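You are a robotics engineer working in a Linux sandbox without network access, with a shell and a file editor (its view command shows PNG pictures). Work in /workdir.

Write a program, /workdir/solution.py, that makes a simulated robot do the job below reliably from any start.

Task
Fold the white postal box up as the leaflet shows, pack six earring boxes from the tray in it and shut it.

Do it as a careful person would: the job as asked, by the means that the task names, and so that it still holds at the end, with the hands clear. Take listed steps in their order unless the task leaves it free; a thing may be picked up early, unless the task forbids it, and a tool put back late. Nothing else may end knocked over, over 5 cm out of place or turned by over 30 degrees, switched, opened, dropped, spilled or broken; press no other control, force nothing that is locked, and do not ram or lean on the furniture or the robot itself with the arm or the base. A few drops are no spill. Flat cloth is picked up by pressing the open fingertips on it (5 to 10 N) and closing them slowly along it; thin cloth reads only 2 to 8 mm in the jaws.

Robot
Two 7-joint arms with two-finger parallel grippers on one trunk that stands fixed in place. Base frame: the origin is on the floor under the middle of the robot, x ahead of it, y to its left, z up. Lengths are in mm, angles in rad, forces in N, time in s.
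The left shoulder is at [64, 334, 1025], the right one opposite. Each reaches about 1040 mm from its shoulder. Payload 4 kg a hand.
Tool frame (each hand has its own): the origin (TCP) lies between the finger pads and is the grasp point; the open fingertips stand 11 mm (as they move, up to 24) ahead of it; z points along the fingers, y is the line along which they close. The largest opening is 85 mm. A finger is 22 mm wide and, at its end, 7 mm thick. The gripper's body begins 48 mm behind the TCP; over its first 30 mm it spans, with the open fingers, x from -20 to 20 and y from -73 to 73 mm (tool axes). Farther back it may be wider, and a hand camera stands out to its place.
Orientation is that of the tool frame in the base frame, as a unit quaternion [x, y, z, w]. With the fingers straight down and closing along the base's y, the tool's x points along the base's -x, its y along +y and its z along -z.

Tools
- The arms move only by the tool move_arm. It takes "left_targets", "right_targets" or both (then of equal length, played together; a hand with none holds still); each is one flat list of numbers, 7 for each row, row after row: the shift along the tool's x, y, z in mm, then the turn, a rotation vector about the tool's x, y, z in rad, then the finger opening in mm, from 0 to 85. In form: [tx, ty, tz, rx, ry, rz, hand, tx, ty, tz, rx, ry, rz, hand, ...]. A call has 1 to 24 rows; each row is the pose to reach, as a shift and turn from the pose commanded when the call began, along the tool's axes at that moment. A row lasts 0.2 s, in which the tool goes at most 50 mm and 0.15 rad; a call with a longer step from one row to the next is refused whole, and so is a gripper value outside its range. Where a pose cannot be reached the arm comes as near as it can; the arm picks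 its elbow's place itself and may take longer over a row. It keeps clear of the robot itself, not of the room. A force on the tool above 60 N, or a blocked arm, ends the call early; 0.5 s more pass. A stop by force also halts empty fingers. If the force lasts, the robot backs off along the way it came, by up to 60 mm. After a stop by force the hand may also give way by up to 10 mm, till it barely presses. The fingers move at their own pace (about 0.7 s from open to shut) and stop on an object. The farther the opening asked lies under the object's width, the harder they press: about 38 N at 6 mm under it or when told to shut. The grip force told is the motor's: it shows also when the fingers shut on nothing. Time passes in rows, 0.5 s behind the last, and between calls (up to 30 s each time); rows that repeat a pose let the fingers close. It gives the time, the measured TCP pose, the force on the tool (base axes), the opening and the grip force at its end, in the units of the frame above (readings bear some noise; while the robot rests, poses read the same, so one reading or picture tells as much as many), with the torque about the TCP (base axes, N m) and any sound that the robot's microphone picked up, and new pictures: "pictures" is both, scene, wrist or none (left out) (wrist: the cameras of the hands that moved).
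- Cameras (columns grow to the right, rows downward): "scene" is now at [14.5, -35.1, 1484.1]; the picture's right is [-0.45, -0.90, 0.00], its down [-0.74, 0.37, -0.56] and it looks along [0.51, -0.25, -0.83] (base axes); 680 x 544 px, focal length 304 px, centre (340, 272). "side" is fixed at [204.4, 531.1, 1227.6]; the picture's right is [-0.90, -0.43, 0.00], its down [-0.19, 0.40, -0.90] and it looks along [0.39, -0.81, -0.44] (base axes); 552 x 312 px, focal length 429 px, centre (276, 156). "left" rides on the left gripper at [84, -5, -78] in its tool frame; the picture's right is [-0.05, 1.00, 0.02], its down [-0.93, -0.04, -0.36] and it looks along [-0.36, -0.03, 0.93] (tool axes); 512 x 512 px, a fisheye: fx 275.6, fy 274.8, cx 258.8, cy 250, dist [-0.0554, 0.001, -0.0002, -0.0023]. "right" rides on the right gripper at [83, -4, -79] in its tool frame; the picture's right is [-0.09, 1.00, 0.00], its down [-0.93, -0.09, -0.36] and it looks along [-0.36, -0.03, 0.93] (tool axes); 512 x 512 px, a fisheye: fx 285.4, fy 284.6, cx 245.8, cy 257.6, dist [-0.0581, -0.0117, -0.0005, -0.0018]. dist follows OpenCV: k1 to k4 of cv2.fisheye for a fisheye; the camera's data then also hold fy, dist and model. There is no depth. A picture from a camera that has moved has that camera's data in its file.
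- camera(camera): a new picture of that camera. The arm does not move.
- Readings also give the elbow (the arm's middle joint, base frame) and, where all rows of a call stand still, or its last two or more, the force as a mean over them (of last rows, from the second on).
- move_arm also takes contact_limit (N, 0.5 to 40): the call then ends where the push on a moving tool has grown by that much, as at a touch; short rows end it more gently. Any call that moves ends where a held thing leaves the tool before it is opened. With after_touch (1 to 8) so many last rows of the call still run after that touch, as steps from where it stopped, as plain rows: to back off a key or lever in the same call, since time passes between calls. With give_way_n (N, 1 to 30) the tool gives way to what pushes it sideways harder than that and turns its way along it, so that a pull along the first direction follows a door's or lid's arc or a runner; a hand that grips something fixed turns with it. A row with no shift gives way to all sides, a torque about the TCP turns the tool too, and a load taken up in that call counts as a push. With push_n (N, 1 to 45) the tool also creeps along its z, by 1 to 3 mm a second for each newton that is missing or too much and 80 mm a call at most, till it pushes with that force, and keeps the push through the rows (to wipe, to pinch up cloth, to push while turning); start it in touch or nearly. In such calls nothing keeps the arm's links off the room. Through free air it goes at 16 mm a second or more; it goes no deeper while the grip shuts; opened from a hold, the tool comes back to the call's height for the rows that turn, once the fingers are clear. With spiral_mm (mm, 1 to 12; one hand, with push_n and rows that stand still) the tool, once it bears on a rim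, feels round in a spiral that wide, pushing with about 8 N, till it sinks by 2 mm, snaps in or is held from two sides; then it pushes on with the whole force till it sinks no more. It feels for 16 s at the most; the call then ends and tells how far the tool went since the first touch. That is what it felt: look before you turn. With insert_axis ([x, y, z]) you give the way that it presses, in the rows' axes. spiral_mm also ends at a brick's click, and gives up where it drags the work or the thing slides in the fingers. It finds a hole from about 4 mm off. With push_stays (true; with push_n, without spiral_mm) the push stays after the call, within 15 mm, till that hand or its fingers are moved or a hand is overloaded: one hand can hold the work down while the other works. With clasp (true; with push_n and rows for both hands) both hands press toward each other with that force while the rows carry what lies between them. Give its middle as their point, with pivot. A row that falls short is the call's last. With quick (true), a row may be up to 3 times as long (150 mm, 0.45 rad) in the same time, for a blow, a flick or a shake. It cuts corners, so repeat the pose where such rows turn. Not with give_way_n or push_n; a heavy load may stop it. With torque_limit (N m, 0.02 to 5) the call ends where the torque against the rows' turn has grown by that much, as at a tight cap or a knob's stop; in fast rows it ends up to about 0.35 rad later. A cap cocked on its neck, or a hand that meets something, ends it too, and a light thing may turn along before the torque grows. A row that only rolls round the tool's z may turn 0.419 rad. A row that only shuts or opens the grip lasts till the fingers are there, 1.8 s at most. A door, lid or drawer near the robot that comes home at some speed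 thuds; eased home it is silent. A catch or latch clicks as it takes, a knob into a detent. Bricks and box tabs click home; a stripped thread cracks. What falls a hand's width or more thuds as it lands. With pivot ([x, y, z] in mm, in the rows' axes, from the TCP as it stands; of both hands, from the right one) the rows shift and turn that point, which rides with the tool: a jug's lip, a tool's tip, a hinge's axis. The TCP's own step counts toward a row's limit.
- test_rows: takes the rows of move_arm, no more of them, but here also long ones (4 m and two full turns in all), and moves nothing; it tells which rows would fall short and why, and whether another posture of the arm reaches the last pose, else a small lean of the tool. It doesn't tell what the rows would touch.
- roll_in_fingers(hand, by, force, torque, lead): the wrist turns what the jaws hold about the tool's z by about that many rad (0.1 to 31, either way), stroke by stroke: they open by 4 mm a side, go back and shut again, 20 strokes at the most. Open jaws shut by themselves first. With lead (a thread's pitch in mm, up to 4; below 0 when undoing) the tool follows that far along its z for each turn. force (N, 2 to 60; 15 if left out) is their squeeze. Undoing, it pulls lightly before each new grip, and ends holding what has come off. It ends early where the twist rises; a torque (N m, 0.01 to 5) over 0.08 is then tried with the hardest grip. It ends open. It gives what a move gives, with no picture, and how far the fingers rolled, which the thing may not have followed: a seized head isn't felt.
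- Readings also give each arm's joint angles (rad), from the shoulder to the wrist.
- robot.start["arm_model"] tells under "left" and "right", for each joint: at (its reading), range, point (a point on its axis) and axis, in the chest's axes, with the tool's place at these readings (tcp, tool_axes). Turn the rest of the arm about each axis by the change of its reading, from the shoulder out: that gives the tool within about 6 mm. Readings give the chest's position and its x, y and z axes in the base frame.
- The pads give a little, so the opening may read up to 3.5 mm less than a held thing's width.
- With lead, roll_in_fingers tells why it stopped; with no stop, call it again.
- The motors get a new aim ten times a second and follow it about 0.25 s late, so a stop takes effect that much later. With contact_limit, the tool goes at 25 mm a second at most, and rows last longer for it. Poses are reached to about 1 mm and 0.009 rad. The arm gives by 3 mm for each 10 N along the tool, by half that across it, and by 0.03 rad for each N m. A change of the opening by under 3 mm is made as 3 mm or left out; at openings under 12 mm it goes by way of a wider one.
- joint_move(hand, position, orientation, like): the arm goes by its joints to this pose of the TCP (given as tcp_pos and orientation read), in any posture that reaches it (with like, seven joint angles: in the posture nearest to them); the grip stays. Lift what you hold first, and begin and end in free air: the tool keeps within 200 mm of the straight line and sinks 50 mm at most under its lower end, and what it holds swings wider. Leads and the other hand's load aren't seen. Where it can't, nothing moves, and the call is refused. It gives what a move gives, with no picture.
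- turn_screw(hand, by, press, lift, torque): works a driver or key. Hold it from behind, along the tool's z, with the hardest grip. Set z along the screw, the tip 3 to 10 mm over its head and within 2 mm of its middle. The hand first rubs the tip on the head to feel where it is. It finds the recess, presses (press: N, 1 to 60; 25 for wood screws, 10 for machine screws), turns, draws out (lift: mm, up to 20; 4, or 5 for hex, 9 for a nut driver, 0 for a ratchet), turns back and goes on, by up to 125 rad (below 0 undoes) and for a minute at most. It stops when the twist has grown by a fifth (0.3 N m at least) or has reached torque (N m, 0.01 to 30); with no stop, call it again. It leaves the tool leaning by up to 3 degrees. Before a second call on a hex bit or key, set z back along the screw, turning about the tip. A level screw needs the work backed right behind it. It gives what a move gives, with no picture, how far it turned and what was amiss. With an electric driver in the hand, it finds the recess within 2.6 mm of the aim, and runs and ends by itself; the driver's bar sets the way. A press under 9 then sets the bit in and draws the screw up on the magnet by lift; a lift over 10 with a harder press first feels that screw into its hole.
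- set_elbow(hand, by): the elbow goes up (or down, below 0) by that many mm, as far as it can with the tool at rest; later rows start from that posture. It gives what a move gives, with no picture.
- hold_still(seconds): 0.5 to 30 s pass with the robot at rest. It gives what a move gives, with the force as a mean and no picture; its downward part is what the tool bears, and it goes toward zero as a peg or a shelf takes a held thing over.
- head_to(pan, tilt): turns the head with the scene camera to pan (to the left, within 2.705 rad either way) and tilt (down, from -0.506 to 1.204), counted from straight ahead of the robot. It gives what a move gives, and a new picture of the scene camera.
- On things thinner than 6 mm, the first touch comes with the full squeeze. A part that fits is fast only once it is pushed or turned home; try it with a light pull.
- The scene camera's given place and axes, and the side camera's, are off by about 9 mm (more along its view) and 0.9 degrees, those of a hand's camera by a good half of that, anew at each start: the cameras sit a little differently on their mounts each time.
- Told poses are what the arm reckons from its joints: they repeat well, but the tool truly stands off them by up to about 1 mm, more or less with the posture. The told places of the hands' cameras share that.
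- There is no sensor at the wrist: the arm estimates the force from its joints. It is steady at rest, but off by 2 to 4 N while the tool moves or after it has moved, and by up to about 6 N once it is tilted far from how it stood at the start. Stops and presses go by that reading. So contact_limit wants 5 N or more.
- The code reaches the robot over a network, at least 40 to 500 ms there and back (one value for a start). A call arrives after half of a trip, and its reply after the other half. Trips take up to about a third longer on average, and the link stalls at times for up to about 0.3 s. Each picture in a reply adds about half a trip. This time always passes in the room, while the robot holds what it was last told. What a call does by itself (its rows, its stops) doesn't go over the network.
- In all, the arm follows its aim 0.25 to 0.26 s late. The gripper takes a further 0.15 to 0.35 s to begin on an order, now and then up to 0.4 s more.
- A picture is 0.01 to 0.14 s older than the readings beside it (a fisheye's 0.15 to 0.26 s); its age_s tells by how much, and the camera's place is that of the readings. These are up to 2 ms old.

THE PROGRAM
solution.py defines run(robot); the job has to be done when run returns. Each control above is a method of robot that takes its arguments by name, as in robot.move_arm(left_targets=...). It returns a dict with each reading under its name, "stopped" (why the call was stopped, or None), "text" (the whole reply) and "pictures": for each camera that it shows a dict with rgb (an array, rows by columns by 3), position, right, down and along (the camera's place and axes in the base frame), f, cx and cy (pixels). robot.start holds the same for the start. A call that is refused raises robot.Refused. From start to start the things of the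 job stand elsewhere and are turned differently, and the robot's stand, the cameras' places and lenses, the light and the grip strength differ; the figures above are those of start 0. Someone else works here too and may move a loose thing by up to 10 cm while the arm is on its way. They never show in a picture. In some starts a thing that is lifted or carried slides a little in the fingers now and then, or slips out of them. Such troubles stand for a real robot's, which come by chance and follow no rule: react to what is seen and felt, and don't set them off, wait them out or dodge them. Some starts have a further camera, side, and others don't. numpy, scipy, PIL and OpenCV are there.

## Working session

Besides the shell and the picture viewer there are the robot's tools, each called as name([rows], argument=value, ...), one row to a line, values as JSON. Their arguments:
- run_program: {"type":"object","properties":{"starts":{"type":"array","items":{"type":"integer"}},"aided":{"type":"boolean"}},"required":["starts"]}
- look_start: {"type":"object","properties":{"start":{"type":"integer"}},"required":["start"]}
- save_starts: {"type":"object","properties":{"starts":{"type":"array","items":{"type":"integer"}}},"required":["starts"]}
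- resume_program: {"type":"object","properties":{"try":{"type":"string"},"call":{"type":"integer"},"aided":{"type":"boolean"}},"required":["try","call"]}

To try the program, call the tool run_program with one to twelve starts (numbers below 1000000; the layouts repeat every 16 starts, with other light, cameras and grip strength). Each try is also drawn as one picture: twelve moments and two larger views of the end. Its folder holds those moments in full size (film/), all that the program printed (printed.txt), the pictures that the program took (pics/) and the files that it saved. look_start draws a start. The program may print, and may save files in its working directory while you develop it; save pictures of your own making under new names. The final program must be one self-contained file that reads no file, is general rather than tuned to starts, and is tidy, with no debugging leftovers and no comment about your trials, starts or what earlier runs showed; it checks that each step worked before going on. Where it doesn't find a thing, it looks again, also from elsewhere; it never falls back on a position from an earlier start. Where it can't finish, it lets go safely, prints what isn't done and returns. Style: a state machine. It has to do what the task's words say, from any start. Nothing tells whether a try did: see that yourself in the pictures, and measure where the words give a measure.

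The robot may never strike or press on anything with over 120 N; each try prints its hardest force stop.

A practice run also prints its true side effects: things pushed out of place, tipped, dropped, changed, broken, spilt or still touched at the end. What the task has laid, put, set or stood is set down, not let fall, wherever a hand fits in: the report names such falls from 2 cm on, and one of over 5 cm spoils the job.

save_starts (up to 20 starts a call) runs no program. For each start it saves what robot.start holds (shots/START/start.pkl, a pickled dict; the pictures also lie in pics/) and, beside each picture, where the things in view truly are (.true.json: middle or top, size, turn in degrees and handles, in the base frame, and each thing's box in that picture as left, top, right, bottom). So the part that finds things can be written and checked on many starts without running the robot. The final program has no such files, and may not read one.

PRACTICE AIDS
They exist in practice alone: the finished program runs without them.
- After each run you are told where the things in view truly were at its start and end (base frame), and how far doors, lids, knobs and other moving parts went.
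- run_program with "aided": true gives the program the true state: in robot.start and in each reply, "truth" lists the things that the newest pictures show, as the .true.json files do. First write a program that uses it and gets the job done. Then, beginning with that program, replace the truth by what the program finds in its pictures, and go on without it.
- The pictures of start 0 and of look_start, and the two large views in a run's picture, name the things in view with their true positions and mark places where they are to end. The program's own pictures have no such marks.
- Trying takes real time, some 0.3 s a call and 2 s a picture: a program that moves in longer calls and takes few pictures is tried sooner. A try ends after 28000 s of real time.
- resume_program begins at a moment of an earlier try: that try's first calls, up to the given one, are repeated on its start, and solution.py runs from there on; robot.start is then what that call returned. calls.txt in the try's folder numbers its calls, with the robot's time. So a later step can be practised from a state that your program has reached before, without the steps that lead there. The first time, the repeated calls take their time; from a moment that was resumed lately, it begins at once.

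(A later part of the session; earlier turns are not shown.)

```bash
cd /workdir/dev; cat p5_job.py
```

```text
# ---------------------------------------------------------------- the job

PLACE = {'x': 20, 'y': 20, 'yaw': 5}
END = {'front': -1, 'back': 1}
MIDDLE = 57.  # u of the blank's middle
TRAVEL = 160.  # height at which the hands pass over the things on the table
BERTHS = [(29, 50, 180), (29, -50, 180), (-16, 50, 180), (-16, -50, 180), (-23, 0, -90), (32, 0, -90)]  # u, v, azimuth
CARRY = 45.  # height at which a case passes over the front wall
HEAD_VIEWS = (0, 0.98), (-0.5, 0.9), (0.5, 0.9)
STEPS = ['find_blank', 'calibrate', 'fold_first_side', 'fold_second_side', 'fold_front_ears', 'raise_front', 'roll_front',
         'lock_front', 'fold_back_ears', 'raise_back', 'fold_far_wing', 'fold_near_wing', 'fold_tuck', 'pick_case',
         'place_case', 'shut_lid']
TRIES = 5


@dataclasses.dataclass
class Flap:
    """A part of the blank that one hand folds up from the table."""
    name: str
    crease: tuple  # the point of its crease at which the hand works
    out: float  # the way in which it lies from there
    length: float
    gap: float  # the opening of the hand
    bite: float  # how far the hand is aimed into its cut edge

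    def spots(self):
        """Where the fingers and the hand's camera need room."""
        return [(*(self.crease + (self.length + d) * toward(self.out) + k * toward(self.out + 90)), 20, edge)
                for d, width, edge in ((6, 30, 10), (28, 30, OVERHANG), (70, 45, OVERHANG), (125, 45, OVERHANG))
                for k in (-width, 0, width)]

    def behind(self, angle, r, press=0., up=0.):
        """The point of its outer face at r from the crease, as (outward, up)."""
        return r * cos(angle) + CARD / 2 * sin(angle) - press, CARD / 2 * (1 - cos(angle)) + r * sin(angle) + up


SIDES = {side: Flap(side + ' side', (0, 91.5 * s), 90 * s, 37, 50, 10) for side, s in SIGN.items()}
WINGS = {side: Flap(side + ' wing', (180, 88 * s), 90 * s, 26.5, 40, 11) for side, s in SIGN.items()}
FRONT = Flap('front', (-69, 0), 180, 79.2, 40, 6.5)
FRONT_GRIP = 'right', (-66, 0), -90, 3 * CARD
LID_SPOTS = (WINGS['left'].spots() + WINGS['right'].spots()
             + [(u, s * v, room, OVERHANG) for s in (1, -1)
                for u, v, room in ((-95, 15, 20), (256, 135, 35), (264, 70, 18), (300, 25, 25))])


def front_chain(front, top, inner, r, off):
    """The point of the inner wall at r from its crease and off its middle plane, as (outward, up)."""
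    point, angle = np.array([0, CARD / 2]), 0
    for length, fold in ((37, front), (6, top), (r, inner)):
        angle += fold
        point = point + length * toward(angle)
    return point + off * toward(angle - 90)


def both(part, value):
    return {f'{side} {part}': value for side in HANDS}


class Job:
    def __init__(self, robot):
        self.robot, self.arms = robot, Arms(robot)
        self.box, self.table, self.mounts, self.sights = None, None, {}, {}
        self.whites, self.first, self.source, self.berth, self.taken = {}, None, None, None, None
        self.packed, self.state, self.failed, self.failures = 0, STEPS[0], None, collections.Counter()

    # ---- looking

    def view(self, camera):
        arms = self.arms
        arms.wait(0.5)
        arms.take(self.robot.camera(camera=camera))
        solids = [solid for hand in HANDS for solid in
                  hand_solids(*arms.tool(hand), arms.gap(hand), None if hand == camera else arms.reply[hand + '_elbow'])]
        view = View(arms.reply['pictures'][camera], camera, self.mounts.get(camera), solids)
        if camera in HANDS:
            tcp, R = arms.tool(camera)
            self.sights[camera] = (view.eye - tcp) @ R, view.R @ [0, -sin(22), cos(22)] @ R
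        return view

    def find_box(self, guesses, yaws, free, enough):
        """Look round with the head till enough of the box's outline is seen."""
        for pan, tilt in HEAD_VIEWS:
            self.robot.head_to(pan=pan, tilt=tilt)
            view = self.view('scene')
            box, score = max((search_box(guess, view, yaws) for guess in guesses), key=lambda found: found[1])
            box, share = fit_box(box, [view], free, spans=(5, 3, 2.5))
            self.note('found', score=score, share=share)
            if share > enough:
                self.box = box
                return
        raise Trouble('the box is not in sight')

    def expect(self, changes):
        self.box = self.box.changed(changes)

    def confirm(self, hand):
        """A last look from where the hand is, before it touches the box."""
        free = {'x': 3, 'y': 3, 'yaw': 1, **{name: 3 for name in ('left side', 'right side', 'back') if self.box[name]}}
        box, share = fit_box(self.box, [self.view(hand)], free, spans=(12, 6, 4))
        moved = np.linalg.norm(box.at(0, 0) - self.box.at(0, 0))
        self.note('confirm', share=share, moved=moved)
        if share < 0.4 or moved > 8:
            raise Trouble('the box has moved')
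        self.expect({name: box[name] for name in PLACE})

    def look_down(self, hand, point, distance, azimuth=0):
        """A picture with the point in the middle of the part that the fingers leave free."""
        arms, (eye, sight) = self.arms, self.sights[hand]
        R = attitude(azimuth, 0, 0)
        tips = point + R @ (finger_reach(85) * Z - eye - distance * sight)
        arms.over(hand, np.r_[tips, azimuth, 0, 0, 85], self.clear())
        return self.view(hand)

    def inspect(self, hand, creases, point=(0, 0), distance=290):
        """Look down on the box: where it is, and how far these creases (name: least and most angle) are folded."""
        self.rise(hand)
        self.aside(OTHER[hand])
        view = self.look_down(hand, self.box.at(*point), distance)
        fits = []
        for box in self.box.stances():
            box, _ = fit_box(box, [view], {**PLACE, **dict.fromkeys(creases, 3)}, spans=(16, 8, 4))
            if creases:
                box = read_creases(box, view, self.table, creases)
            fits.append(fit_box(box, [view], {**PLACE, **dict.fromkeys(creases, 0.5)}, spans=(8, 4, 2.5)))
        box, share = max(fits, key=lambda fit: fit[1])
        self.note('inspect', shares=[round(fit[1], 2) for fit in fits], angles={name: box[name] for name in creases})
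        if share < 0.45:
            raise Trouble('the box is not as expected')
        self.box = box
        return view

    def require(self, name, least, most):
        if not least <= self.box[name] <= most:
            raise Trouble(f'the {name} stands at {self.box[name]:.0f} degrees')

    def map_table(self):
        self.aside(*HANDS)
        self.robot.head_to(pan=HEAD_VIEWS[0][0], tilt=HEAD_VIEWS[0][1])
        self.table = Table(self.view('scene'), self.box)

    # ---- moving about the box

    def pose(self, hand, point, azimuth, lean=(0, 0), gap=0., box=None):
        """A hand's pose from its values in the box's axes."""
        box = box or self.box
        at = box.at(*point)
        return np.r_[at, self.arms.azimuth(hand, at, azimuth + box['yaw']), turn(Z, box['yaw'])[:2, :2] @ lean, gap]

    def clear(self):
        return self.box['z'] + max(TRAVEL, self.box.height() + 30)

    def aside(self, *hands):
        self.arms.aside(*hands, z=self.clear())

    def rise(self, hand):
        self.arms.rise(hand, self.clear())

    def reach(self, hand, pose, height=None, look=False):
        """Go to the pose from above."""
        self.arms.over(hand, pose, self.box['z'] + height if height else self.clear())
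        if look:
            point = self.box.local(pose[:3])
            self.arms.glide({hand: changed(pose, z=max(pose[2], self.box['z'] + 90))})
            self.confirm(hand)
            pose = np.r_[self.box.at(*point), pose[3:]]
        self.arms.settle(hand, pose)

    def hold(self, hand, point, away):
        """Hold the card down at this point, with the hand leaning away from the work and toward its own side."""
        own = 90 * SIGN[hand] - self.box['yaw']
        self.reach(hand, self.pose(hand, (*point, 13), own, 20 * unit(0.4 * toward(away) + toward(own))), look=True)
        self.arms.press(hand)
        self.note('hold', hand)

    def pinch(self, hand, point, azimuth, thickness):
        """Take a wall between the fingers."""
        self.reach(hand, self.pose(hand, (*point, 12), azimuth, gap=34), look=True)
        self.arms.grip(hand, 0)
        self.note('pinch', hand)
        if abs(self.arms.gap(hand) - thickness) > 0.7 * thickness:
            raise Trouble('the wall is not between the fingers')

    def make_room(self, spots):
        """Slide the box by a standing wall to where it lies handy and these spots round it have room."""
        self.map_table()
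        outline = [(u, v, 18, OVERHANG) for u, v in self.box.footprint()] + [(0, 0, 0, 100)]
        start = self.box['x'], self.box['y'], 90 + wrap(self.box['yaw'] - 90)
        goal = self.table.best_place(outline + spots)
        self.note('room', now=self.table.cost(start, outline + spots), best=self.table.cost(goal, outline + spots), goal=goal)
        if self.table.cost(start, outline + spots) < self.table.cost(goal, outline + spots) + 60:
            return
        self.set_upright()
        boxes = [self.box.changed(dict(zip(PLACE, place))) for place in self.table.way(start, goal, outline)]

        def way(hand, point, azimuth, _):
            return [self.pose(hand, (*point, 12.5), azimuth, box=box) for box in boxes]

        grips = [(hand, SIDES[self.first].crease, azimuth, CARD) for hand in HANDS for azimuth in (0, 180)]
        grip = min(grips, key=lambda grip: sum(self.arms.strain(grip[0], pose) + abs(pose[3]) / 100 for pose in way(*grip)))
        if self.box['front'] > 80:
            grip = FRONT_GRIP
        self.pinch(*grip)
        self.arms.move(grip[0], way(*grip), step=16, swing=5)
        self.box = boxes[-1]
        self.note('slid', grip[0])
        self.arms.grip(grip[0], 34)
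        self.inspect(grip[0], {}, (40, 0))
        if np.linalg.norm(self.box.at(0, 0)[:2] - goal[:2]) > 10 or abs(self.box['yaw'] - goal[2]) > 6:
            raise Trouble('the box has not come along')

    # ---- folding

    def against(self, hand, flap, points):
        """Poses with the flanks of both fingers at these points (outward, up) from the flap's crease."""
        return [self.pose(hand, (*(flap.crease + (d + 11) * toward(flap.out)), w), flap.out, gap=flap.gap) for d, w in points]

    def lift(self, hand, flap):
        """Press against the flap's cut edge and take it up by friction to 60 degrees."""
        arms, length, bite = self.arms, flap.length, flap.bite
        if self.box[flap.name] > 25:
            self.reach(hand, self.against(hand, flap, [flap.behind(self.box[flap.name], length, -10, -10)])[0])
            return
        self.reach(hand, self.against(hand, flap, [(length + 6, 7)])[0])
        arms.move(hand, self.against(hand, flap, [(length + 5, -2), (length - 5, -2)]), step=4)
        outward = toward(flap.out + self.box['yaw'])
        off = np.clip(arms.give(hand)[:2] @ outward - 5, -4, 4)
        self.note('edge', hand, off=off)
        self.expect({'x': self.box['x'] + off * outward[0], 'y': self.box['y'] + off * outward[1]})
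        first = math.degrees(12 / length)
        loosen = [flap.behind(a, length, bite * cos(a), -0.6 * bite * sin(a)) for a in (first / 2, first, first, first / 2)]
        arms.move(hand, self.against(hand, flap, [(length - bite, -2)] * 2 + loosen + [(length + 4, 5)]), step=4)
        self.note('first', hand)
        arc = [flap.behind(a, length, np.interp(a, (10, 25), (bite, 0.7 * bite)) * cos(a), -4 * sin(a))
               for a in (10, 20, 30, 45, 60)]
        arms.move(hand, self.against(hand, flap, [(length + 4, -1)] + [(length - bite, -1)] * 2 + arc), step=4 + length / 30)
        self.note('lift', hand)
        if arms.give(hand)[2] > 6:
            raise Trouble(f'the {flap.name} is jammed')

    def overfold(self, hand, flap, top):
        """Fold the lifted flap far over and keep it there, so that it springs back to upright."""
        r = 0.76 * flap.length
        way = [flap.behind(75, flap.length, 2, -7), flap.behind(90, r, 2)]
        way += [flap.behind(a, r - 5 * cos(a), 2 * sin(a), 1.5 * cos(a)) for a in np.linspace(105, top, 6)]
        self.arms.move(hand, self.against(hand, flap, way), step=5)
        self.note('top', hand)
        self.arms.wait(10)
        way = [flap.behind(a, r) for a in (140, 120, 100)] + [flap.behind(90, r, -22)]
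        self.arms.move(hand, self.against(hand, flap, way), step=10)
        self.expect({flap.name: 0.58 * top})
        self.note('rest', hand)

    def side_strain(self, side, hand):
        flap = SIDES[side]
        pose = self.against(hand, flap, [(flap.length, 0)])[0]
        across = max(0, -SIGN[hand] * sin(pose[3]) - 0.2)
        return self.arms.strain(hand, pose) + 100 * across + abs(pose[3] - self.arms.outward(hand, pose)) / 100

    def fold_side(self, side):
        flap = SIDES[side]
        hand = min(HANDS, key=lambda hand: self.side_strain(side, hand))
        self.note('side', side=side, hand=hand)
        self.aside(hand)
        apart = SIGN[hand] * sin(self.box['yaw'])
        flap = dataclasses.replace(flap, crease=(20 * apart, flap.crease[1]))
        self.hold(OTHER[hand], (-40 * apart, -40 * SIGN[side]), -flap.out)
        self.lift(hand, flap)
        self.overfold(hand, flap, 161 + 2 * self.failures[self.state])
        ears = [side + ' front ear', side + ' back ear']
        self.expect(dict.fromkeys(ears, -30))
        self.inspect(hand, {flap.name: (0, 115), **dict.fromkeys(ears, (-50, 15))}, (0, 40 * SIGN[side]))
        self.require(flap.name, 82, 112)

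    def fold_ear(self, hand, side, end):
        """Swing an ear far in with the shut fingers, then set its side upright again."""
        su, sv = END[end], SIGN[side]

        def behind(angle, r, clear=0.):
            normal = toward(90 - angle)
            u, v = (66, 91.5) + r * toward(-angle) + (CARD / 2 + clear) * normal + (11, 7) * np.tanh(4 * normal)
            return self.pose(hand, (su * u, sv * v, 14), 90 - 90 * su)

        name = f'{side} {end} ear'
        if self.box[name] >= 80:
            return
        self.reach(hand, behind(-55, 36, 8), height=70)
        self.arms.move(hand, [behind(a, np.interp(a, (60, 110), (38, 26))) for a in np.linspace(-55, 157, 20)], step=10)
        self.note('ear top', hand)
        self.arms.wait(10)
        self.arms.move(hand, [behind(a, 30, 3) for a in range(140, 50, -20)], step=20)
        self.expect({name: 94})
        self.note('ear rest', hand)

    def right_side(self, hand, side):
        """Push a side that has been drawn outward back in."""
        def outside(v):
            return self.pose(hand, (-40, SIGN[side] * (v + 7), 28), 180)

        self.reach(hand, outside(110), height=70)
        self.arms.move(hand, [outside(90)] * 2 + [outside(110)], step=5)
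        self.note('nudged', hand)

    def check_ears(self, hand, end):
        self.inspect(hand, {**both('side', (60, 105)), **both(end + ' ear', (-45, 115))}, (30 * END[end], 0))
< truncated lines 305-448 >
...er backs the front wall while the other draws the inner wall over the ears and down."""
        arms, hand = self.arms, 'right'

        def between(outer, inner):
            (d, w), span = np.mean([outer, inner], 0), np.subtract(outer, inner)
            return self.pose(hand, (-69 - d, 0, w), -90, (bearing(span), 0), np.linalg.norm(span))

        def rolled(front, top, inner, tilt, r=27, press=0, gap=None):
            point = front_chain(front, top, inner, r, CARD / 2 - press)
            if 180 - front - top - inner > tilt:
                point = point + 7 * toward(-tilt)
            return between(point + (gap or (2.5 - point[0]) / cos(tilt)) * toward(-tilt), point)

        self.aside(hand)
        self.hold('left', (50, 0), 0)
        self.reach(hand, rolled(self.box['front'], self.box['top'], self.box['inner'], 30, 36, -14, 38))
        way = [rolled(60, 6, 4, 30, 30, 0, 38), rolled(78, 10, 6, 30, gap=38), rolled(91, 14, 8, 30, gap=38),
               rolled(91, 40, 10, 30, 27, 2, 38), rolled(91, 65, 10, 25, 27, 2, 38), rolled(91, 90, 12, 20, 27, 2),
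               rolled(91, 91, 35, 15, 27, 2), rolled(91, 95, 50, 5, 30, 1)]
        way += [between((outer, 3), (inner, 3)) for outer, inner in ((2.5, -24.5), (2, -17), (2, -12), (1.5, -7.5))]
        arms.move(hand, np.repeat(way, 5, axis=0), step=5)
        arms.grip(hand, 0)
        self.note('rolled', hand)
        if not 7 < arms.gap(hand) < 14:
            raise Trouble('the inner wall has not come over')
        arms.grip(hand, 30)
        self.expect({'front': 90, 'top': 90, 'inner': 90, 'left front ear': 90, 'right front ear': 90})
        return 'lock_front'

    def lock_front(self):
        """Press the rolled wall down till both its tabs have clicked into the floor."""
        arms, hand = self.arms, 'right'
        self.rise('left')
        for v in (0, 50, -50):
            self.reach(hand, self.pose(hand, (-64, v, 50), -90), height=70)
            arms.move(hand, self.pose(hand, (-64, v, 29), -90), step=2)
            self.note('locked', hand, clicks=arms.clicks)
            if arms.clicks >= 2:
                break
        self.inspect(hand, {'front': (40, 100)}, (-30, 0))
        self.require('front', 84, 96)
        if arms.clicks < 2:
            raise Trouble('the tabs have not clicked home')
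        self.expect({'front': 90})
        return 'fold_back_ears'

    def fold_back_ears(self):
        self.make_room(LID_SPOTS)
        self.aside('left')
        self.hold('right', (-25, 0), 180)
        for side in HANDS:
            self.fold_ear('left', side, 'back')
        self.check_ears('left', 'back')
        return 'raise_back'

    def raise_back(self):
        """The right hand tilts the box, so that the left gets under the lid's end and folds the back wall up by it."""
        arms, most = self.arms, 30

        def tilted(point, tilt):
            return turn(Z, tilt)[:2, :2] @ np.add(point, (70.5, 0)) + (-70.5, tilt / 8)

        def holding(tilt):
            u, w = tilted((-66, 12), tilt)
            return self.pose('right', (u, 0, w), -90, (-tilt, 0))

        def under(tilt, back, lean, off=0):
            end = tilted(np.add((69, CARD / 2), 195 * toward(back) + CARD / 2 * toward(back - 90)), tilt)
            return self.corner('left', end - 16 * toward(90 - lean) + off * toward(-lean), lean, 40)

        self.make_room(LID_SPOTS)
        self.pinch(*FRONT_GRIP)
        back = max(0, self.box['back'])
        most = max(0, most - back)
        self.reach('left', under(most, back, 30, 30))
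        arms.move('right', [holding(tilt) for tilt in np.linspace(0, most, 6)], swing=3)
        arms.move('left', under(most, back, 30, 4), step=10)
        self.note('tilted', 'right', 'left')
        shares = np.linspace(0.125, 1, 8)
        arms.together({'right': [holding(most * (1 - k)) for k in shares],
                       'left': [under(most * (1 - k), back + (46 - back) * k, 30 - 8 * k) for k in shares]}, swing=2.3)
        self.note('level', 'right', 'left')
        arms.move('left', [under(0, angle, 20) for angle in (55, 65, 75, 85, 95, 103)], step=12)
        self.note('back top', 'right', 'left')
        arms.wait(2)
        arms.move('left', [under(0, angle, 20) for angle in (90, 75, 60, 45, 38)] + [under(0, 38, 20, 20)], step=20)
        arms.grip('right', 34)
        self.expect({'back': 42})
        self.inspect_lid('left', {'lid': (-5, 30)})
        self.require('back', 30, 70)
        return 'fold_far_wing'

    def fold_far_wing(self):
        self.fold_wing('right')
        return 'fold_near_wing'

    def fold_near_wing(self):
        self.fold_wing('left')
        return 'fold_tuck'

    def fold_tuck(self):
        """Bend the lid's flap square only, so that it keeps the spring that holds the lid shut."""
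        def holding(lowered, tuck, gap=0, off=0):
            box = self.box.changed({'back': self.box['back'] - lowered, 'tuck': tuck})
            angle = box['back'] + box['lid'] + max(tuck, 15)
            return self.pose('left', box.local(box.point('tuck', 241 + off, 0)), -90, (90 - angle, 0), gap)

        self.set_upright()
        self.make_room(LID_SPOTS)
        self.aside('right')
        arms, tuck = self.arms, self.box['tuck']
        self.reach('left', holding(0, tuck, 40, 45), look=True)
        arms.move('left', holding(0, tuck, 40), step=15)
        arms.grip('left', 0)
        self.note('tuck held', 'left')
        if arms.gap('left') < CARD / 3:
            raise Trouble('the flap is not between the fingers')
        arms.move('left', [holding(18 * k, tuck + (92 - tuck) * k) for k in np.linspace(0.1, 1, 10)], swing=4)
        self.note('tuck top', 'left')
        arms.wait(10)
        arms.move('left', [holding(18 * k, 55 + 37 * k) for k in (0.75, 0.5, 0.25, 0)], swing=4)
        arms.grip('left', 30)
        self.expect({'tuck': 55})
        self.inspect_lid('left', {'tuck': (0, 100)})
        self.require('tuck', 42, 90)
        return 'pick_case'

    def pick_case(self):
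        """Count the packed cases; while some are missing, take up one that lies astray or one from the tray."""
        arms, hand = self.arms, 'right'
        self.set_upright()
        view = self.inspect(hand, {})
        cases = self.cases_in(view, self.box.at(0, 0), 130)
        inside = [case for case in cases if self.in_box(case)]
        berths = np.array([self.box.at(*berth[:2])[:2] for berth in BERTHS])
        wanted = [case for case in inside if np.linalg.norm(berths - case[:2], axis=1).min() > 8]
        free = [berth for berth, at in zip(BERTHS, berths) if clearance(at[None], inside) > -10]
        self.note('count', inside=[np.r_[self.box.local([*c[:2], 0])[:2], wrap(c[2] - self.box['yaw'], 45)].round().tolist() for c in inside])
        if len(inside) > self.packed:
            self.packed = len(inside)
            self.failures.clear()
        if not free:
            return 'shut_lid'
        if not wanted:
            view, cases = self.find_source()
            wanted = cases
        grip = self.easiest(view, wanted, cases)
        others = [case for case in cases + inside if np.linalg.norm(case[:2] - grip[:2]) > 1]
        self.berth = max(free, key=lambda berth: min(21, clearance(self.box.at(*berth[:2])[None, :2], others)))
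        top = self.box['z'] + TRAY_FLOOR + CASE_HEIGHT
        self.reach(hand, np.r_[grip[:2], top + 45, grip[2], 0, 0, CASE_SIDE + 11])
        case, misfit = fit_case(self.view(hand), self.whites[hand], top, grip, others)
        self.note('case', grip=grip, case=case, misfit=misfit)
        if misfit > 0.3 or np.linalg.norm(case[:2] - grip[:2]) > 8:
            raise Trouble('the earring box has moved')
        grip += np.r_[case[:2] - grip[:2], wrap(case[2] - grip[2], 45)] / 2
        arms.settle(hand, np.r_[grip[:2], top + 6, grip[2], 0, 0, CASE_SIDE + 11])
        ground = arms.touch_down(hand, self.box['z'] - 5)
        self.note('ground', hand)
        if ground > top - 5:
            raise Trouble('the fingers do not get beside the earring box')
        arms.move(hand, changed(arms.aim[hand], z=ground + 1.5))
        arms.grip(hand, CASE_SIDE - 3.5)
        self.note('gripped', hand, force=arms.reply['right_grip_force'])
        if not self.holds_case():
            raise Trouble('the earring box is not between the fingers')
        self.taken = arms.aim[hand], 1.5 + max(0, ground - self.box['z'] - TRAY_FLOOR)
        return 'place_case'

    def find_source(self):
        """A view of the cases that are still to be packed, and their places."""
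        for pan, tilt in ((None, None), *HEAD_VIEWS):
            if pan is not None:
                self.aside(*HANDS)
                self.robot.head_to(pan=pan, tilt=tilt)
                cases = [case for case in self.cases_in(self.view('scene'), self.box.at(-150, 0), 400) if not self.in_box(case)]
                self.source = min(cases, key=lambda case: np.abs(cases - case)[:, :2].sum(), default=None)
            if self.source is not None:
                view = self.look_down('right', np.r_[self.source[:2], self.box['z']], 290)
                cases = [case for case in self.cases_in(view, self.source, 170) if not self.in_box(case)]
                if cases:
                    self.source = np.mean(cases, 0)
                    return view, cases
        raise Trouble('no earring box is in sight')

    def place_case(self):
        arms, hand = self.arms, 'right'

        def above():
            return self.pose(hand, (*self.berth[:2], CARRY + self.taken[1]), self.berth[2], gap=arms.aim[hand][6])

        arms.move(hand, changed(arms.aim[hand], z=above()[2]), step=15)
        arms.move(hand, above(), step=30)
        self.note('carried', hand, force=arms.reply['right_grip_force'])
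        if not self.holds_case():
            raise Trouble('the earring box has slipped out')
        self.confirm(hand)
        arms.settle(hand, above())
        self.set_down(above())
        return 'pick_case'

    def shut_lid(self):
        """The left hand swings the lid over while the right holds the box, then guides the flap in behind the front wall."""
        arms = self.arms

        def holding(v, gap, off=0):
            return self.pose('right', (-22 - off * sin(45), v, 29 + off * cos(45)), 0, (-45, 0), gap)

        def on_lid(back, rise, r=95, lean=35, off=0):
            off += CARD / 2 + max(0, 22 * sin(lean - rise))
            point = (69, CARD / 2) + 37 * toward(back) + r * toward(180 - rise) + off * toward(90 - rise)
            return self.corner('left', point, lean, 50)

        def at_tuck(*points):
            return [self.corner('right', np.array(point), -3, 50) for point in points]

        self.make_room(LID_SPOTS)
        self.inspect_lid('right', {'lid': (-5, 80)})
        v = min((91.5, -91.5), key=lambda v: arms.strain('right', holding(v, 0)))
        self.reach('right', holding(v, 25, 60), look=True)
        arms.move('right', holding(v, 25), step=15)
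        arms.grip('right', 0)
        self.note('side held', 'right')
        if not 0.3 * CARD < arms.gap('right') < 2 * CARD:
            raise Trouble('the wall is not between the fingers')
        arms.shift('right', -3 * Z)
        back, rise = self.box['back'], 180 - self.box['back'] - self.box['lid']
        behind = on_lid(back, rise, 122, 20, 20)
        self.reach('left', behind + np.r_[20 * toward(self.box['yaw']), np.zeros(5)])
        way = [(65, 110, 112, 25), (90, 80, 110), (90, 60, 100), (90, 42, 98)]
        arms.move('left', [behind] + [on_lid(*point) for point in way if point[1] < rise], step=8)
        self.note('half', 'left', 'right')
        arms.grip('right', 20)
        arms.glide({'right': holding(v, 20, 70)})
        arms.move('right', at_tuck((-130, 90), (-100, 56)), step=20)
        arms.move('left', [on_lid(90, 30), on_lid(90, 17)], step=5)
        self.note('low', 'left', 'right')
        arms.move('right', at_tuck((-80, 56), (-72, 52), (-65, 47), (-58, 43.5)), step=4)
        self.note('pushed', 'left', 'right')
        arms.move('left', [on_lid(90, rise) for rise in (13, 9, 5)], step=3)
        self.note('in', 'left', 'right')
        arms.move('right', at_tuck((-85, 50)), step=5)
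        arms.move('left', [on_lid(90, 0), on_lid(90, 0, off=-1)], step=3)
        self.note('shut', 'left', 'right')
        self.expect({'back': 90, 'lid': 90, 'tuck': 90, **both('wing', 90), **both('back ear', 90)})
        self.aside(*HANDS)
        arms.wait(10)
        self.inspect('right', {'back': (30, 95), 'lid': (0, 100)}, (0, -60))
        self.require('back', 84, 96)
        self.require('lid', 84, 100)
        return 'done'

    def let_go(self):
        """Put down what is held, and draw both hands back."""
        arms = self.arms
        if self.taken and self.holds_case():
            self.set_down(self.taken[0])
        self.taken = None
        for hand in HANDS:
            arms.aim[hand] = arms.measured(hand)
            if self.box and arms.aim[hand][2] < self.clear() - 5:
                if arms.reply[hand + '_grip_force'] > 5 and arms.gap(hand) > 1:
                    arms.grip(hand, min(85, arms.gap(hand) + 15))
                arms.shift(hand, -50 * arms.tool(hand)[1][:, 2], step=10)
        arms.aside(*HANDS, z=self.clear() if self.box else 0)

    def recover(self):
        """Find the box anew, and go back to the step that failed."""
        self.let_go()
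        self.find_box(self.box.stances(), self.box['yaw'] + np.arange(-48, 49, 4), PLACE, 0.4)
        if self.failed == 'lock_front' and self.box['front'] < 84:
            self.expect({'top': 50, 'inner': 50})
            return 'roll_front'
        return 'pick_case' if self.failed == 'place_case' else self.failed

    def note(self, *a, **k):
        pass

    def run(self):
        while self.state != 'done':
            self.note('STATE', name=self.state)
            try:
                self.state = getattr(self, self.state)()
            except (Trouble, self.robot.Refused) as trouble:
                print(f'{self.state}: {trouble}')
                self.note('TROUBLE', text=str(trouble))
                if self.state != 'recover':
                    self.failed = self.state
                self.failures[self.failed] += 1
                if self.failures[self.failed] == TRIES:
                    return self.give_up()
                self.state = 'recover' if self.table else 'find_blank'
        self.note('STATE', name=self.state)
        print('The box is folded, packed with six earring boxes and shut.')

    def give_up(self):
        try:
            self.let_go()
        except (Trouble, self.robot.Refused) as trouble:
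            print(f'The hands may not be clear: {trouble}')
        left = STEPS[STEPS.index(self.failed):]
        print(f'Not done: {", ".join(left).replace("_", " ")}. {self.packed} of six earring boxes are packed.')


def run(robot):
    Job(robot).run()
```

```bash
cd /workdir/dev; sed -n 300,452p p5_job.py
```

```text
        self.arms.move(hand, [outside(90)] * 2 + [outside(110)], step=5)
        self.note('nudged', hand)

    def check_ears(self, hand, end):
        self.inspect(hand, {**both('side', (60, 105)), **both(end + ' ear', (-45, 115))}, (30 * END[end], 0))
        for side in HANDS:
            self.require(side + ' side', 82, 112)
            self.require(f'{side} {end} ear', 80, 120)

    def corner(self, hand, point, lean, gap):
        """The pose with the fingers' corners that face the box's middle at this point (u, w)."""
        u, w = point + 11 * SIGN[hand] * toward(-lean)
        return self.pose(hand, (u, 0, w), 90 - 90 * SIGN[hand], (lean, 0), gap)

    def set_upright(self):
        """Press the floor back down if the box rests on its open lid."""
        if self.box['on lid']:
            angles = np.linspace(self.box['back'] + 20, -4, 8)
            way = [self.pose('right', (69 - 60 * cos(a) + 8 * sin(a), 0, 6 + 60 * sin(a)), -90, (0.2 * a, 0)) for a in angles]
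            self.aside('left')
            self.reach('right', way[0], look=True)
            self.arms.move('right', way, step=6)
            self.note('untipped', 'right')
            self.expect({'on lid': 0})
            self.inspect_lid('right')
            if self.box['on lid']:
                raise Trouble('the box does not stay upright')

    def inspect_lid(self, hand, creases=()):
        return self.inspect(hand, {'back': (0, 70), **dict(creases)}, (130, 0), 330)

    def fold_wing(self, side):
        """The right hand presses the open lid to the table, which tips the box up, and the left folds the wing."""
        flap, s, arms = WINGS[side], SIGN[side], self.arms
        self.make_room(LID_SPOTS)
        way = [self.pose('right', (69 + 85 * cos(a) - 8 * sin(a), -35 * s, 12 + 85 * sin(a)), 0, (-28, 0))
               for a in np.linspace(10 if self.box['on lid'] else self.box['back'] + 20, 2, 8)]
        self.reach('right', way[0], look=True)
        arms.move('right', way, step=10)
        arms.press('right')
        self.note('tipped', 'right')
        self.expect({'on lid': 1})
        self.lift('left', flap)
        self.overfold('left', flap, 163 + 3 * self.failures[self.state])
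        self.inspect_lid('left', {flap.name: (0, 120)})
        self.require(flap.name, 90, 125)

    def set_down(self, pose):
        """Lower the held case at this pose till it stands, and let go."""
        arms = self.arms
        arms.over('right', pose, self.box['z'] + CARRY + self.taken[1])
        height = arms.touch_down('right', self.box['z'] - 5)
        self.note('down', 'right')
        if height > self.box['z'] + TRAY_FLOOR + self.taken[1] + 11 and pose is not self.taken[0]:
            raise Trouble('something lies where the earring box should go')
        arms.move('right', changed(arms.aim['right'], z=height + 0.3))
        arms.grip('right', CASE_SIDE + 6)
        self.taken = None
        arms.move('right', changed(arms.aim['right'], z=self.box['z'] + 50), step=15)

    def holds_case(self):
        return abs(self.arms.gap('right') - CASE_SIDE) < 4 and self.arms.reply['right_grip_force'] > 5

    def cases_in(self, view, point, reach):
        return find_cases(view, self.whites[view.name], self.box['z'] + TRAY_FLOOR + CASE_HEIGHT, square(point, reach))

    def in_box(self, case):
        return (np.abs(self.box.local([*case[:2], 0])[:2]) < (62, 88)).all()

    def easiest(self, view, wanted, cases):
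        """The wanted case that leaves the fingers most room, with the hand's azimuth in place of its yaw."""
        def bother(grip):
            others = [case for case in cases if np.linalg.norm(case[:2] - grip[:2]) > 1]
            prints, beyond = finger_prints(grip, grip[2] + 90), finger_prints(grip, grip[2] + 90, (36, 41))
            rim = np.maximum(0, (tint(view.from_above(self.box['z'] + TRAY_RIM, beyond[None])[0]) - self.whites['right'])[..., 0])
            walls = min(abs(max(np.abs(self.box.local([*point, 0])[:2]) - (66, 91.5))) for point in prints)
            return (max(0, 4 - clearance(prints, others)) + max(0, 10 - walls) + 10 * rim.mean()
                    + abs(grip[2] - self.box['yaw'] + 150) / 200)

        return min((np.r_[case[:2], wrap(case[2], 45) + quarter] for case in wanted for quarter in (-90, 0)), key=bother)

    # ---- the states; each gives the name of the next

    def find_blank(self):
        self.let_go()
        guesses = [Box(x=500, z=self.arms.shoulder['left'][2] - drop) for drop in (240, 280, 320)]
        self.find_box(guesses, range(0, 360, 4), {**PLACE, 'z': 30}, 0.55)
        return 'calibrate'

    def calibrate(self):
        arms, views = self.arms, []
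        middle = self.box.at(MIDDLE, 0)
        for hand in HANDS:
            for azimuth, height in ((-150, 150), (-40, 210), (70, 150)):
                azimuth = arms.azimuth(hand, middle, SIGN[hand] * azimuth)
                arms.glide({hand: [np.r_[middle[:2] - 40 * toward(azimuth), middle[2] + height, azimuth, 0, 0, 85]] * 2})
                views.append(self.view(hand))
            arms.glide({hand: np.r_[middle + 50 * Z, azimuth, 0, 0, 0]})
            z = arms.touch_down(hand, middle[2] - 50) - CARD
            self.aside(hand)
        box, share = fit_box(self.box.changed({'z': z}), views, PLACE, spans=(24, 12, 6, 3, 2.5), remount=True)
        self.box = box
        scene = self.view('scene')
        fit_box(self.box, [scene], {}, spans=(10, 5, 2.5), remount=True)
        self.mounts = {view.name: view.mount for view in views + [scene]}
        for view in views + [scene]:
            rgb, seen = view.from_above(z, square(self.box.at(MIDDLE, 0), 60, 2))
            self.whites[view.name] = np.median(tint(rgb)[seen], 0)
        self.note('calibrated', share=share)
        return 'fold_first_side'

    def fold_first_side(self):
        self.map_table()
        place = [self.box[name] for name in PLACE]
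        self.first = min(HANDS, key=lambda side: self.table.crowding(place, SIDES[side].spots()).max()
                         + min(self.side_strain(side, hand) for hand in HANDS) - self.box[side + ' side'])
        self.fold_side(self.first)
        return 'fold_second_side'

    def fold_second_side(self):
        self.make_room(FRONT.spots()[:6] + SIDES[OTHER[self.first]].spots())
        self.fold_side(OTHER[self.first])
        return 'fold_front_ears'

    def fold_front_ears(self):
        self.make_room(FRONT.spots()[:6])
        self.aside('right')
        self.hold('left', (50, 0), 0)
        for side in HANDS:
            self.fold_ear('right', side, 'front')
            self.right_side('right', side)
        self.check_ears('right', 'front')
        return 'raise_front'

    def raise_front(self):
        self.make_room(FRONT.spots()[:6])
        self.aside('right')
        self.hold('left', (50, 0), 0)
        self.lift('right', FRONT)
        way = [(75, 78.5, 2, -10), (88, 62, 2), (88, 62, 2), (70, 78.5, 0, -20), (45, 78.5, -15, -10)]
        self.arms.move('right', self.against('right', FRONT, [FRONT.behind(*point) for point in way]), step=7)
        self.note('front', 'right')
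        self.expect({'front': 42})
        self.inspect('right', {'front': (0, 70), 'inner': (0, 60), **both('side', (70, 105))}, (-70, 0))
        self.require('front', 28, 100)
        return 'roll_front'

    def roll_front(self):
        """One finger backs the front wall while the other draws the inner wall over the ears and down."""
        arms, hand = self.arms, 'right'

        def between(outer, inner):
            (d, w), span = np.mean([outer, inner], 0), np.subtract(outer, inner)
```

```bash
cd /workdir/dev; cat p0_head.py p1_model.py p4_arms.py
```

```text
"""Fold a postal box from its flat blank, pack six earring boxes in it and shut it.

Lengths are in mm, angles in degrees and forces in N.
"""
import collections
import dataclasses
import math

import cv2
import numpy as np
from scipy import ndimage, optimize
from scipy.spatial.transform import Rotation

HANDS = ('left', 'right')
OTHER = {'left': 'right', 'right': 'left'}
SIGN = {'left': 1, 'right': -1}
X, Y, Z = np.eye(3)


class Trouble(Exception):
    """A step has not worked."""


def sin(angle):
    return math.sin(math.radians(angle))


def cos(angle):
    return math.cos(math.radians(angle))


def toward(angle):
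    return np.array([cos(angle), sin(angle)])


def bearing(v):
    return math.degrees(math.atan2(v[1], v[0]))


def wrap(angle, half=180.):
    return (angle + half) % (2 * half) - half


def unit(v):
    return np.asarray(v, float) / np.linalg.norm(v)


def turn(axis, angle):
    return Rotation.from_rotvec(np.radians(angle) * np.asarray(axis, float)).as_matrix()


# ---------------------------------------------------------------- the box
# Box axes: u from the floor's middle toward the lid, v to the left, w up from the table.

CARD = 3.0


def mirrored(half):
    return half + [(u, -v) for u, v in reversed(half)]


def blank_panels():
    """name: (parent, point on the crease, crease axis, outline on the flat blank)."""
    panels = {
        'floor': (None, None, None, mirrored([(-69, 91.5), (69, 91.5)])),
        'front': ('floor', (-69, 0), Y, mirrored([(-106, 92.7), (-69, 92.7)])),
        'top': ('front', (-106, 0), Y, mirrored([(-112, 88.5), (-106, 88.5)])),
        'inner': ('top', (-112, 0), Y, mirrored([(-148.2, 33.5), (-150, 35), (-150, 65.5), (-148.2, 67),
                                                 (-148.2, 86), (-112, 88.5)])),
        'back': ('floor', (69, 0), -Y, mirrored([(69, 92.7), (106, 92.7)])),
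        'lid': ('back', (106, 0), -Y, mirrored([(106, 88), (235, 88)])),
        'tuck': ('lid', (235, 0), -Y, mirrored([(235, 82), (264, 71.3)])),
    }
    for hand, s in zip(HANDS, (1, -1)):
        def sided(points):
            return [(u, s * v) for u, v in points[::s]]
        panels[hand + ' side'] = ('floor', (0, s * 91.5), s * X,
                                  sided([(-66, 91.5), (-66, 128.5), (66, 128.5), (66, 91.5)]))
        panels[hand + ' front ear'] = (hand + ' side', (-66, 0), Y,
                                       sided([(-113, 94.8), (-113, 117), (-92, 127), (-66, 127), (-66, 94.8)]))
        panels[hand + ' back ear'] = (hand + ' side', (66, 0), -Y,
                                      sided([(66, 94.8), (66, 127), (90, 127), (110, 117), (110, 94.8)]))
        panels[hand + ' wing'] = ('lid', (0, s * 88), s * X,
                                  sided([(113, 88), (114, 95), (122, 105), (144, 116.7), (217, 116.7), (228, 88)]))
    return {k: (p, c, a, np.array(o, float)) for k, (p, c, a, o) in panels.items()}


PANELS = blank_panels()
SLOTS = [np.array([(-65.3, s * 32), (-65.3, s * 68.5), (-61.2, s * 68.5), (-61.2, s * 32)][::-s], float) for s in (1, -1)]


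def within(outline, points):
    """Which of the 2-D points lie inside the outline."""
    a, b = outline, np.roll(outline, -1, 0)
    x, y = points[..., 0, None], points[..., 1, None]
    cross = (a[:, 1] > y) != (b[:, 1] > y)
    at = a[:, 0] + (y - a[:, 1]) * (b[:, 0] - a[:, 0]) / np.where(a[:, 1] == b[:, 1], 1, b[:, 1] - a[:, 1])
    return (cross & (x < at)).sum(-1) % 2 == 1


def outline_samples(spacing=4.):
    """Points along each panel's cut edges and creases: name -> (points, outward normals, is a cut edge)."""
    samples = {}
    for name, (_, _, _, outline) in PANELS.items():
        points, normals = [], []
        for ring in [outline] + (SLOTS if name == 'floor' else []):
            for a, b in zip(ring, np.roll(ring, -1, 0)):
                length = np.linalg.norm(b - a)
                if length > 6:
                    along = (b - a) / length
                    for t in np.linspace(3, length - 3, max(1, round((length - 6) / spacing) + 1)):
                        points.append(a + t * along)
                        normals.append([-along[1], along[0]])
        points, normals = np.array(points), np.array(normals)
        joined = np.zeros(len(points), bool)
        for other, (_, _, _, ring) in PANELS.items():
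            if other != name:
                joined |= within(ring, points + 0.5 * normals)
        samples[name] = points, normals, ~joined
    return samples


SAMPLES = outline_samples()


class Box:
    """Where the box is (x, y, z of the table, yaw of u, whether it is tipped back on its lid) and how far each crease is folded."""

    def __init__(self, **values):
        self.values = dict.fromkeys(['x', 'y', 'z', 'yaw', 'on lid'] + list(PANELS)[1:], 0.)
        self.values.update(values)

    def __getitem__(self, name):
        return self.values[name]

    def changed(self, changes):
        return Box(**{**self.values, **changes})

    def stances(self):
        """The ways in which it can stand as it is folded."""
        return [self] + [self.changed({'on lid': 1 - self['on lid']})] * int(20 < self['back'] < 70)

    def at(self, u, v, w=0.):
        return np.array([self['x'], self['y'], self['z']]) + turn(Z, self['yaw']) @ [u, v, w]

    def local(self, point):
        return turn(Z, -self['yaw']) @ (np.asarray(point) - self.at(0, 0))

    def frames(self):
        """name -> (R, t), which take a point of the flat blank's middle plane to the base frame."""
        frames, tip = {}, self['on lid'] * self['back']
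        for name, (parent, crease, axis, _) in PANELS.items():
            if parent is None:
                (R, t), crease, axis, angle = (turn(Z, self['yaw']), self.at(0, 0, CARD / 2)), (69, 0), Y, tip
            else:
                (R, t), angle = frames[parent], self[name]
            fold, pivot = turn(axis, angle), np.array([*crease, 0.])
            frames[name] = R @ fold, t + R @ (pivot - fold @ pivot)
        return frames

    def point(self, name, u, v, off=0.):
        R, t = self.frames()[name]
        return R @ [u, v, off] + t

    def height(self):
        return max((PANELS[name][3] @ R[2, :2] + t[2]).max() for name, (R, t) in self.frames().items()) - self['z']

    def footprint(self):
        """Points (u, v) under the cut edges."""
        frames = self.changed({'x': 0, 'y': 0, 'yaw': 0}).frames()
        return np.vstack([points[cut][::4] @ frames[name][0][:2, :2].T + frames[name][1][:2]
                          for name, (points, _, cut) in SAMPLES.items()])

    def hits(self, eye, points, skip=None):
        """For each point, the share of the way from the eye to it at which the ray first meets card."""
        first = np.full(len(points), np.inf)
        for name, (R, t) in self.frames().items():
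            if name == skip:
                continue
            e, p = (eye - t) @ R, (points - t) @ R
            for face in (-CARD / 2, CARD / 2):
                share = (face - e[2]) / np.where(p[:, 2] == e[2], 1e-9, p[:, 2] - e[2])
                met = (share > 0) & within(PANELS[name][3], e[:2] + share[:, None] * (p[:, :2] - e[:2]))
                first = np.where(met, np.minimum(first, share), first)
        return first


# ---------------------------------------------------------------- the arms
# A hand's pose is [x, y, z, azimuth, lean x, lean y, gap]: the point midway between the finger ends, the way
# that the hand's camera stands out, how far the hand leans toward x and y, and the opening.


def attitude(azimuth, lean_x, lean_y):
    return turn([-lean_y, lean_x, 0], 1.) @ turn(Z, azimuth) @ np.diag([1., -1., -1.])


def tool_frame(pose):
    R = attitude(*pose[3:6])
    return pose[:3] - R[:, 2] * finger_reach(pose[6]), R


def changed(pose, **values):
    pose = np.array(pose, float)
    for name, value in values.items():
        pose[{'z': 2, 'azimuth': 3, 'lean': slice(4, 6), 'gap': 6}[name]] = value
    return pose


class Arms:
    def __init__(self, robot):
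        self.robot, self.reply, self.clicks = robot, robot.start, 0
        self.shoulder, self.aim = {}, {}
        for hand in HANDS:
            joint = np.array(robot.start['arm_model'][hand]['point'][1]) @ np.array(self.reply['chest axes'])
            self.shoulder[hand] = joint + self.reply['chest position']
            roll = SIGN[hand] * math.degrees(self.reply[hand + '_joint angles'][6])
            azimuth = self.outward(hand, self.reply[hand + '_tcp_pos']) - roll
            self.aim[hand] = changed(np.zeros(7), azimuth=azimuth, gap=np.clip(self.gap(hand), 0, 85))
            self.aim[hand] = self.measured(hand)

    def outward(self, hand, point):
        """The azimuth in the middle of the wrist's range."""
        return bearing(np.asarray(point)[:2] - self.shoulder[hand][:2])

    def azimuth(self, hand, point, wanted):
        middle = self.outward(hand, point)
        return middle + wrap(wanted - middle)

    def strain(self, hand, pose):
        """How far the pose lies beyond what the arm reaches with ease."""
        wrist = pose[:3] - 330 * attitude(*pose[3:6])[:, 2]
        distance = np.linalg.norm(wrist - self.shoulder[hand])
        return max(0, abs(pose[3] - self.outward(hand, pose)) - 150) + max(0, distance - 680, 290 - distance)

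    def gap(self, hand):
        return self.reply[hand + '_finger_gap']

    def force(self, hand):
        return np.array(self.reply[hand + '_ft_force'], float)

    def tool(self, hand):
        return np.array(self.reply[hand + '_tcp_pos']), Rotation.from_quat(self.reply[hand + '_orientation']).as_matrix()

    def measured(self, hand):
        (tcp, R), (azimuth, gap) = self.tool(hand), self.aim[hand][[3, 6]]
        lean = math.degrees(math.atan2(np.hypot(*R[:2, 2]), -R[2, 2])) * toward(bearing(-R[:, 2]))
        azimuth += wrap(bearing(turn([lean[1], -lean[0], 0], 1.) @ R[:, 0]) - azimuth)
        return np.r_[tcp + R[:, 2] * finger_reach(gap), azimuth, lean, gap]

    def give(self, hand):
        """How far the hand is held off its aim; the arm is springy, so this shows even a light push."""
        return (self.measured(hand) - self.aim[hand])[:3]

    def take(self, reply):
        self.reply = {**self.reply, **reply}
        self.clicks += sum(line.count('click') for line in reply['text'].split('\n') if line.startswith('heard'))

    def wait(self, seconds):
        self.take(self.robot.hold_still(seconds=seconds))

    def play(self, rows, **options):
        """One call of move_arm through these poses; tells why it stopped, if it did."""
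        for hand, poses in rows.items():
            origin, axes = tool_frame(self.aim[hand])
            options[hand + '_targets'] = [
                float(value) for pose, (tcp, R) in zip(poses, map(tool_frame, poses))
                for value in (*(tcp - origin) @ axes, *Rotation.from_matrix(axes.T @ R).as_rotvec(), pose[6])]
        self.take(self.robot.move_arm(pictures='none', **options))
        for hand, poses in rows.items():
            self.aim[hand] = poses[-1]
            if self.reply['stopped'] or 'push_n' in options or np.linalg.norm(self.give(hand)) > 15:
                self.aim[hand] = self.measured(hand)
        return self.reply['stopped']

    def together(self, ways, step=45., swing=8., **options):
        """Move the hands through their poses, by step mm and swing degrees a row at most."""
        ways = {hand: np.vstack([self.aim[hand], way]) for hand, way in ways.items()}
        legs = {hand: np.diff(way, axis=0) for hand, way in ways.items()}
        counts = 1
        for leg in legs.values():
            turned = np.linalg.norm(leg[:, 3:6], axis=1)
            shifted = np.linalg.norm(leg[:, :3], axis=1) + 0.45 * turned + 0.2 * np.abs(leg[:, 6])
            counts = np.maximum(counts, np.ceil(np.maximum(shifted / step, turned / swing)).astype(int))
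        rows = {hand: [way[i] + legs[hand][i] * (k + 1) / n for i, n in enumerate(counts) for k in range(n)]
                for hand, way in ways.items()}
        done = 0
        while done < counts.sum():
            part = {hand: poses[done:done + 24] for hand, poses in rows.items()}
            stopped = self.play(part, **options)
            if not stopped:
                done += 24
            elif 'left the tool' in stopped:  # also told when card that a finger pushes slides off it
                behind = sum(np.linalg.norm(np.array(part[hand])[:, :6] - self.aim[hand][:6], axis=1) for hand in part)
                done += 1 + int(np.argmin(behind))
            elif 'contact_limit' in options:
                return True
            else:
                raise Trouble(stopped)
        return False

    def move(self, hand, way, **options):
        return self.together({hand: way}, **options)

    def shift(self, hand, by, **options):
        return self.move(hand, self.aim[hand] + np.r_[by, 0, 0, 0, 0], **options)

    def grip(self, hand, gap):
        self.move(hand, [changed(self.aim[hand], gap=gap)] * 4)

    def glide(self, ways):
        """A move in free air, after which the hands are where they are aimed."""
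        for _ in range(2):
            self.together(ways)
            self.aim.update({hand: self.measured(hand) for hand in ways})
            ends = {hand: np.atleast_2d(way)[-1] for hand, way in ways.items()}
            ways = {hand: end for hand, end in ends.items() if np.linalg.norm(self.aim[hand] - end) > 15}
            if not ways:
                return
        raise Trouble('a hand does not get to its place')

    def rise(self, hand, z):
        if self.aim[hand][2] < z - 5:
            self.glide({hand: changed(self.aim[hand], z=z)})

    def over(self, hand, pose, z):
        """Go up to the height z, then across to above the pose; the wrist turns well away from the other hand."""
        here, there = (changed(p, z=max(z, p[2])) for p in (self.aim[hand], pose))
        way = [here, there]
        if abs(here[3] - there[3]) > 30:
            s = SIGN[hand]
            clear = s * self.aim[OTHER[hand]][1] + 250
            way[1:1] = [np.r_[max(p[0], 430), s * clear, p[2:]] for p in (here, there) if s * p[1] < clear]
        self.glide({hand: way})

    def aside(self, *hands, z):
        """Go up to the height z, then out of the way."""
        ways = {hand: [changed(self.aim[hand], z=max(z, self.aim[hand][2])),
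                       np.r_[self.shoulder[hand] + (350, 50 * SIGN[hand], 0), 60 * SIGN[hand], 0, 0, 85]] for hand in hands}
        ways = {hand: way for hand, way in ways.items() if np.linalg.norm(way[1] - self.aim[hand]) > 20}
        if ways:
            self.glide(ways)

    def settle(self, hand, pose, **options):
        """Go exactly to a pose that should be free."""
        self.move(hand, pose, **options)
        miss = np.linalg.norm(self.measured(hand)[:3] - pose[:3])
        if miss > 4:
            raise Trouble(f'something is in the way of the {hand} hand')
        if miss > 0.7:
            self.aim[hand] = self.measured(hand)
            self.move(hand, pose)

    def press(self, hand, force=40):
        """Press on what is just below, without pushing it sideways, and keep pressing."""
        free = self.force(hand)
        if not self.shift(hand, -20 * Z, contact_limit=6):
            raise Trouble('there is nothing to hold down')
        self.move(hand, [self.aim[hand]] * 5, push_n=force, push_stays=True)
        eased = self.aim[hand] + np.r_[(self.force(hand) - free)[:2] / 1.8, np.zeros(5)]
        self.move(hand, [eased] * 5, push_n=force, push_stays=True)

    def touch_down(self, hand, lowest):
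        """Lower the hand till it meets something, and give the height of that."""
        while self.move(hand, changed(self.aim[hand], z=lowest), contact_limit=6):
            self.shift(hand, -3 * Z)
            if self.give(hand)[2] > 1.5:
                return self.measured(hand)[2]
        raise Trouble('the hand meets nothing where the box was seen')
```

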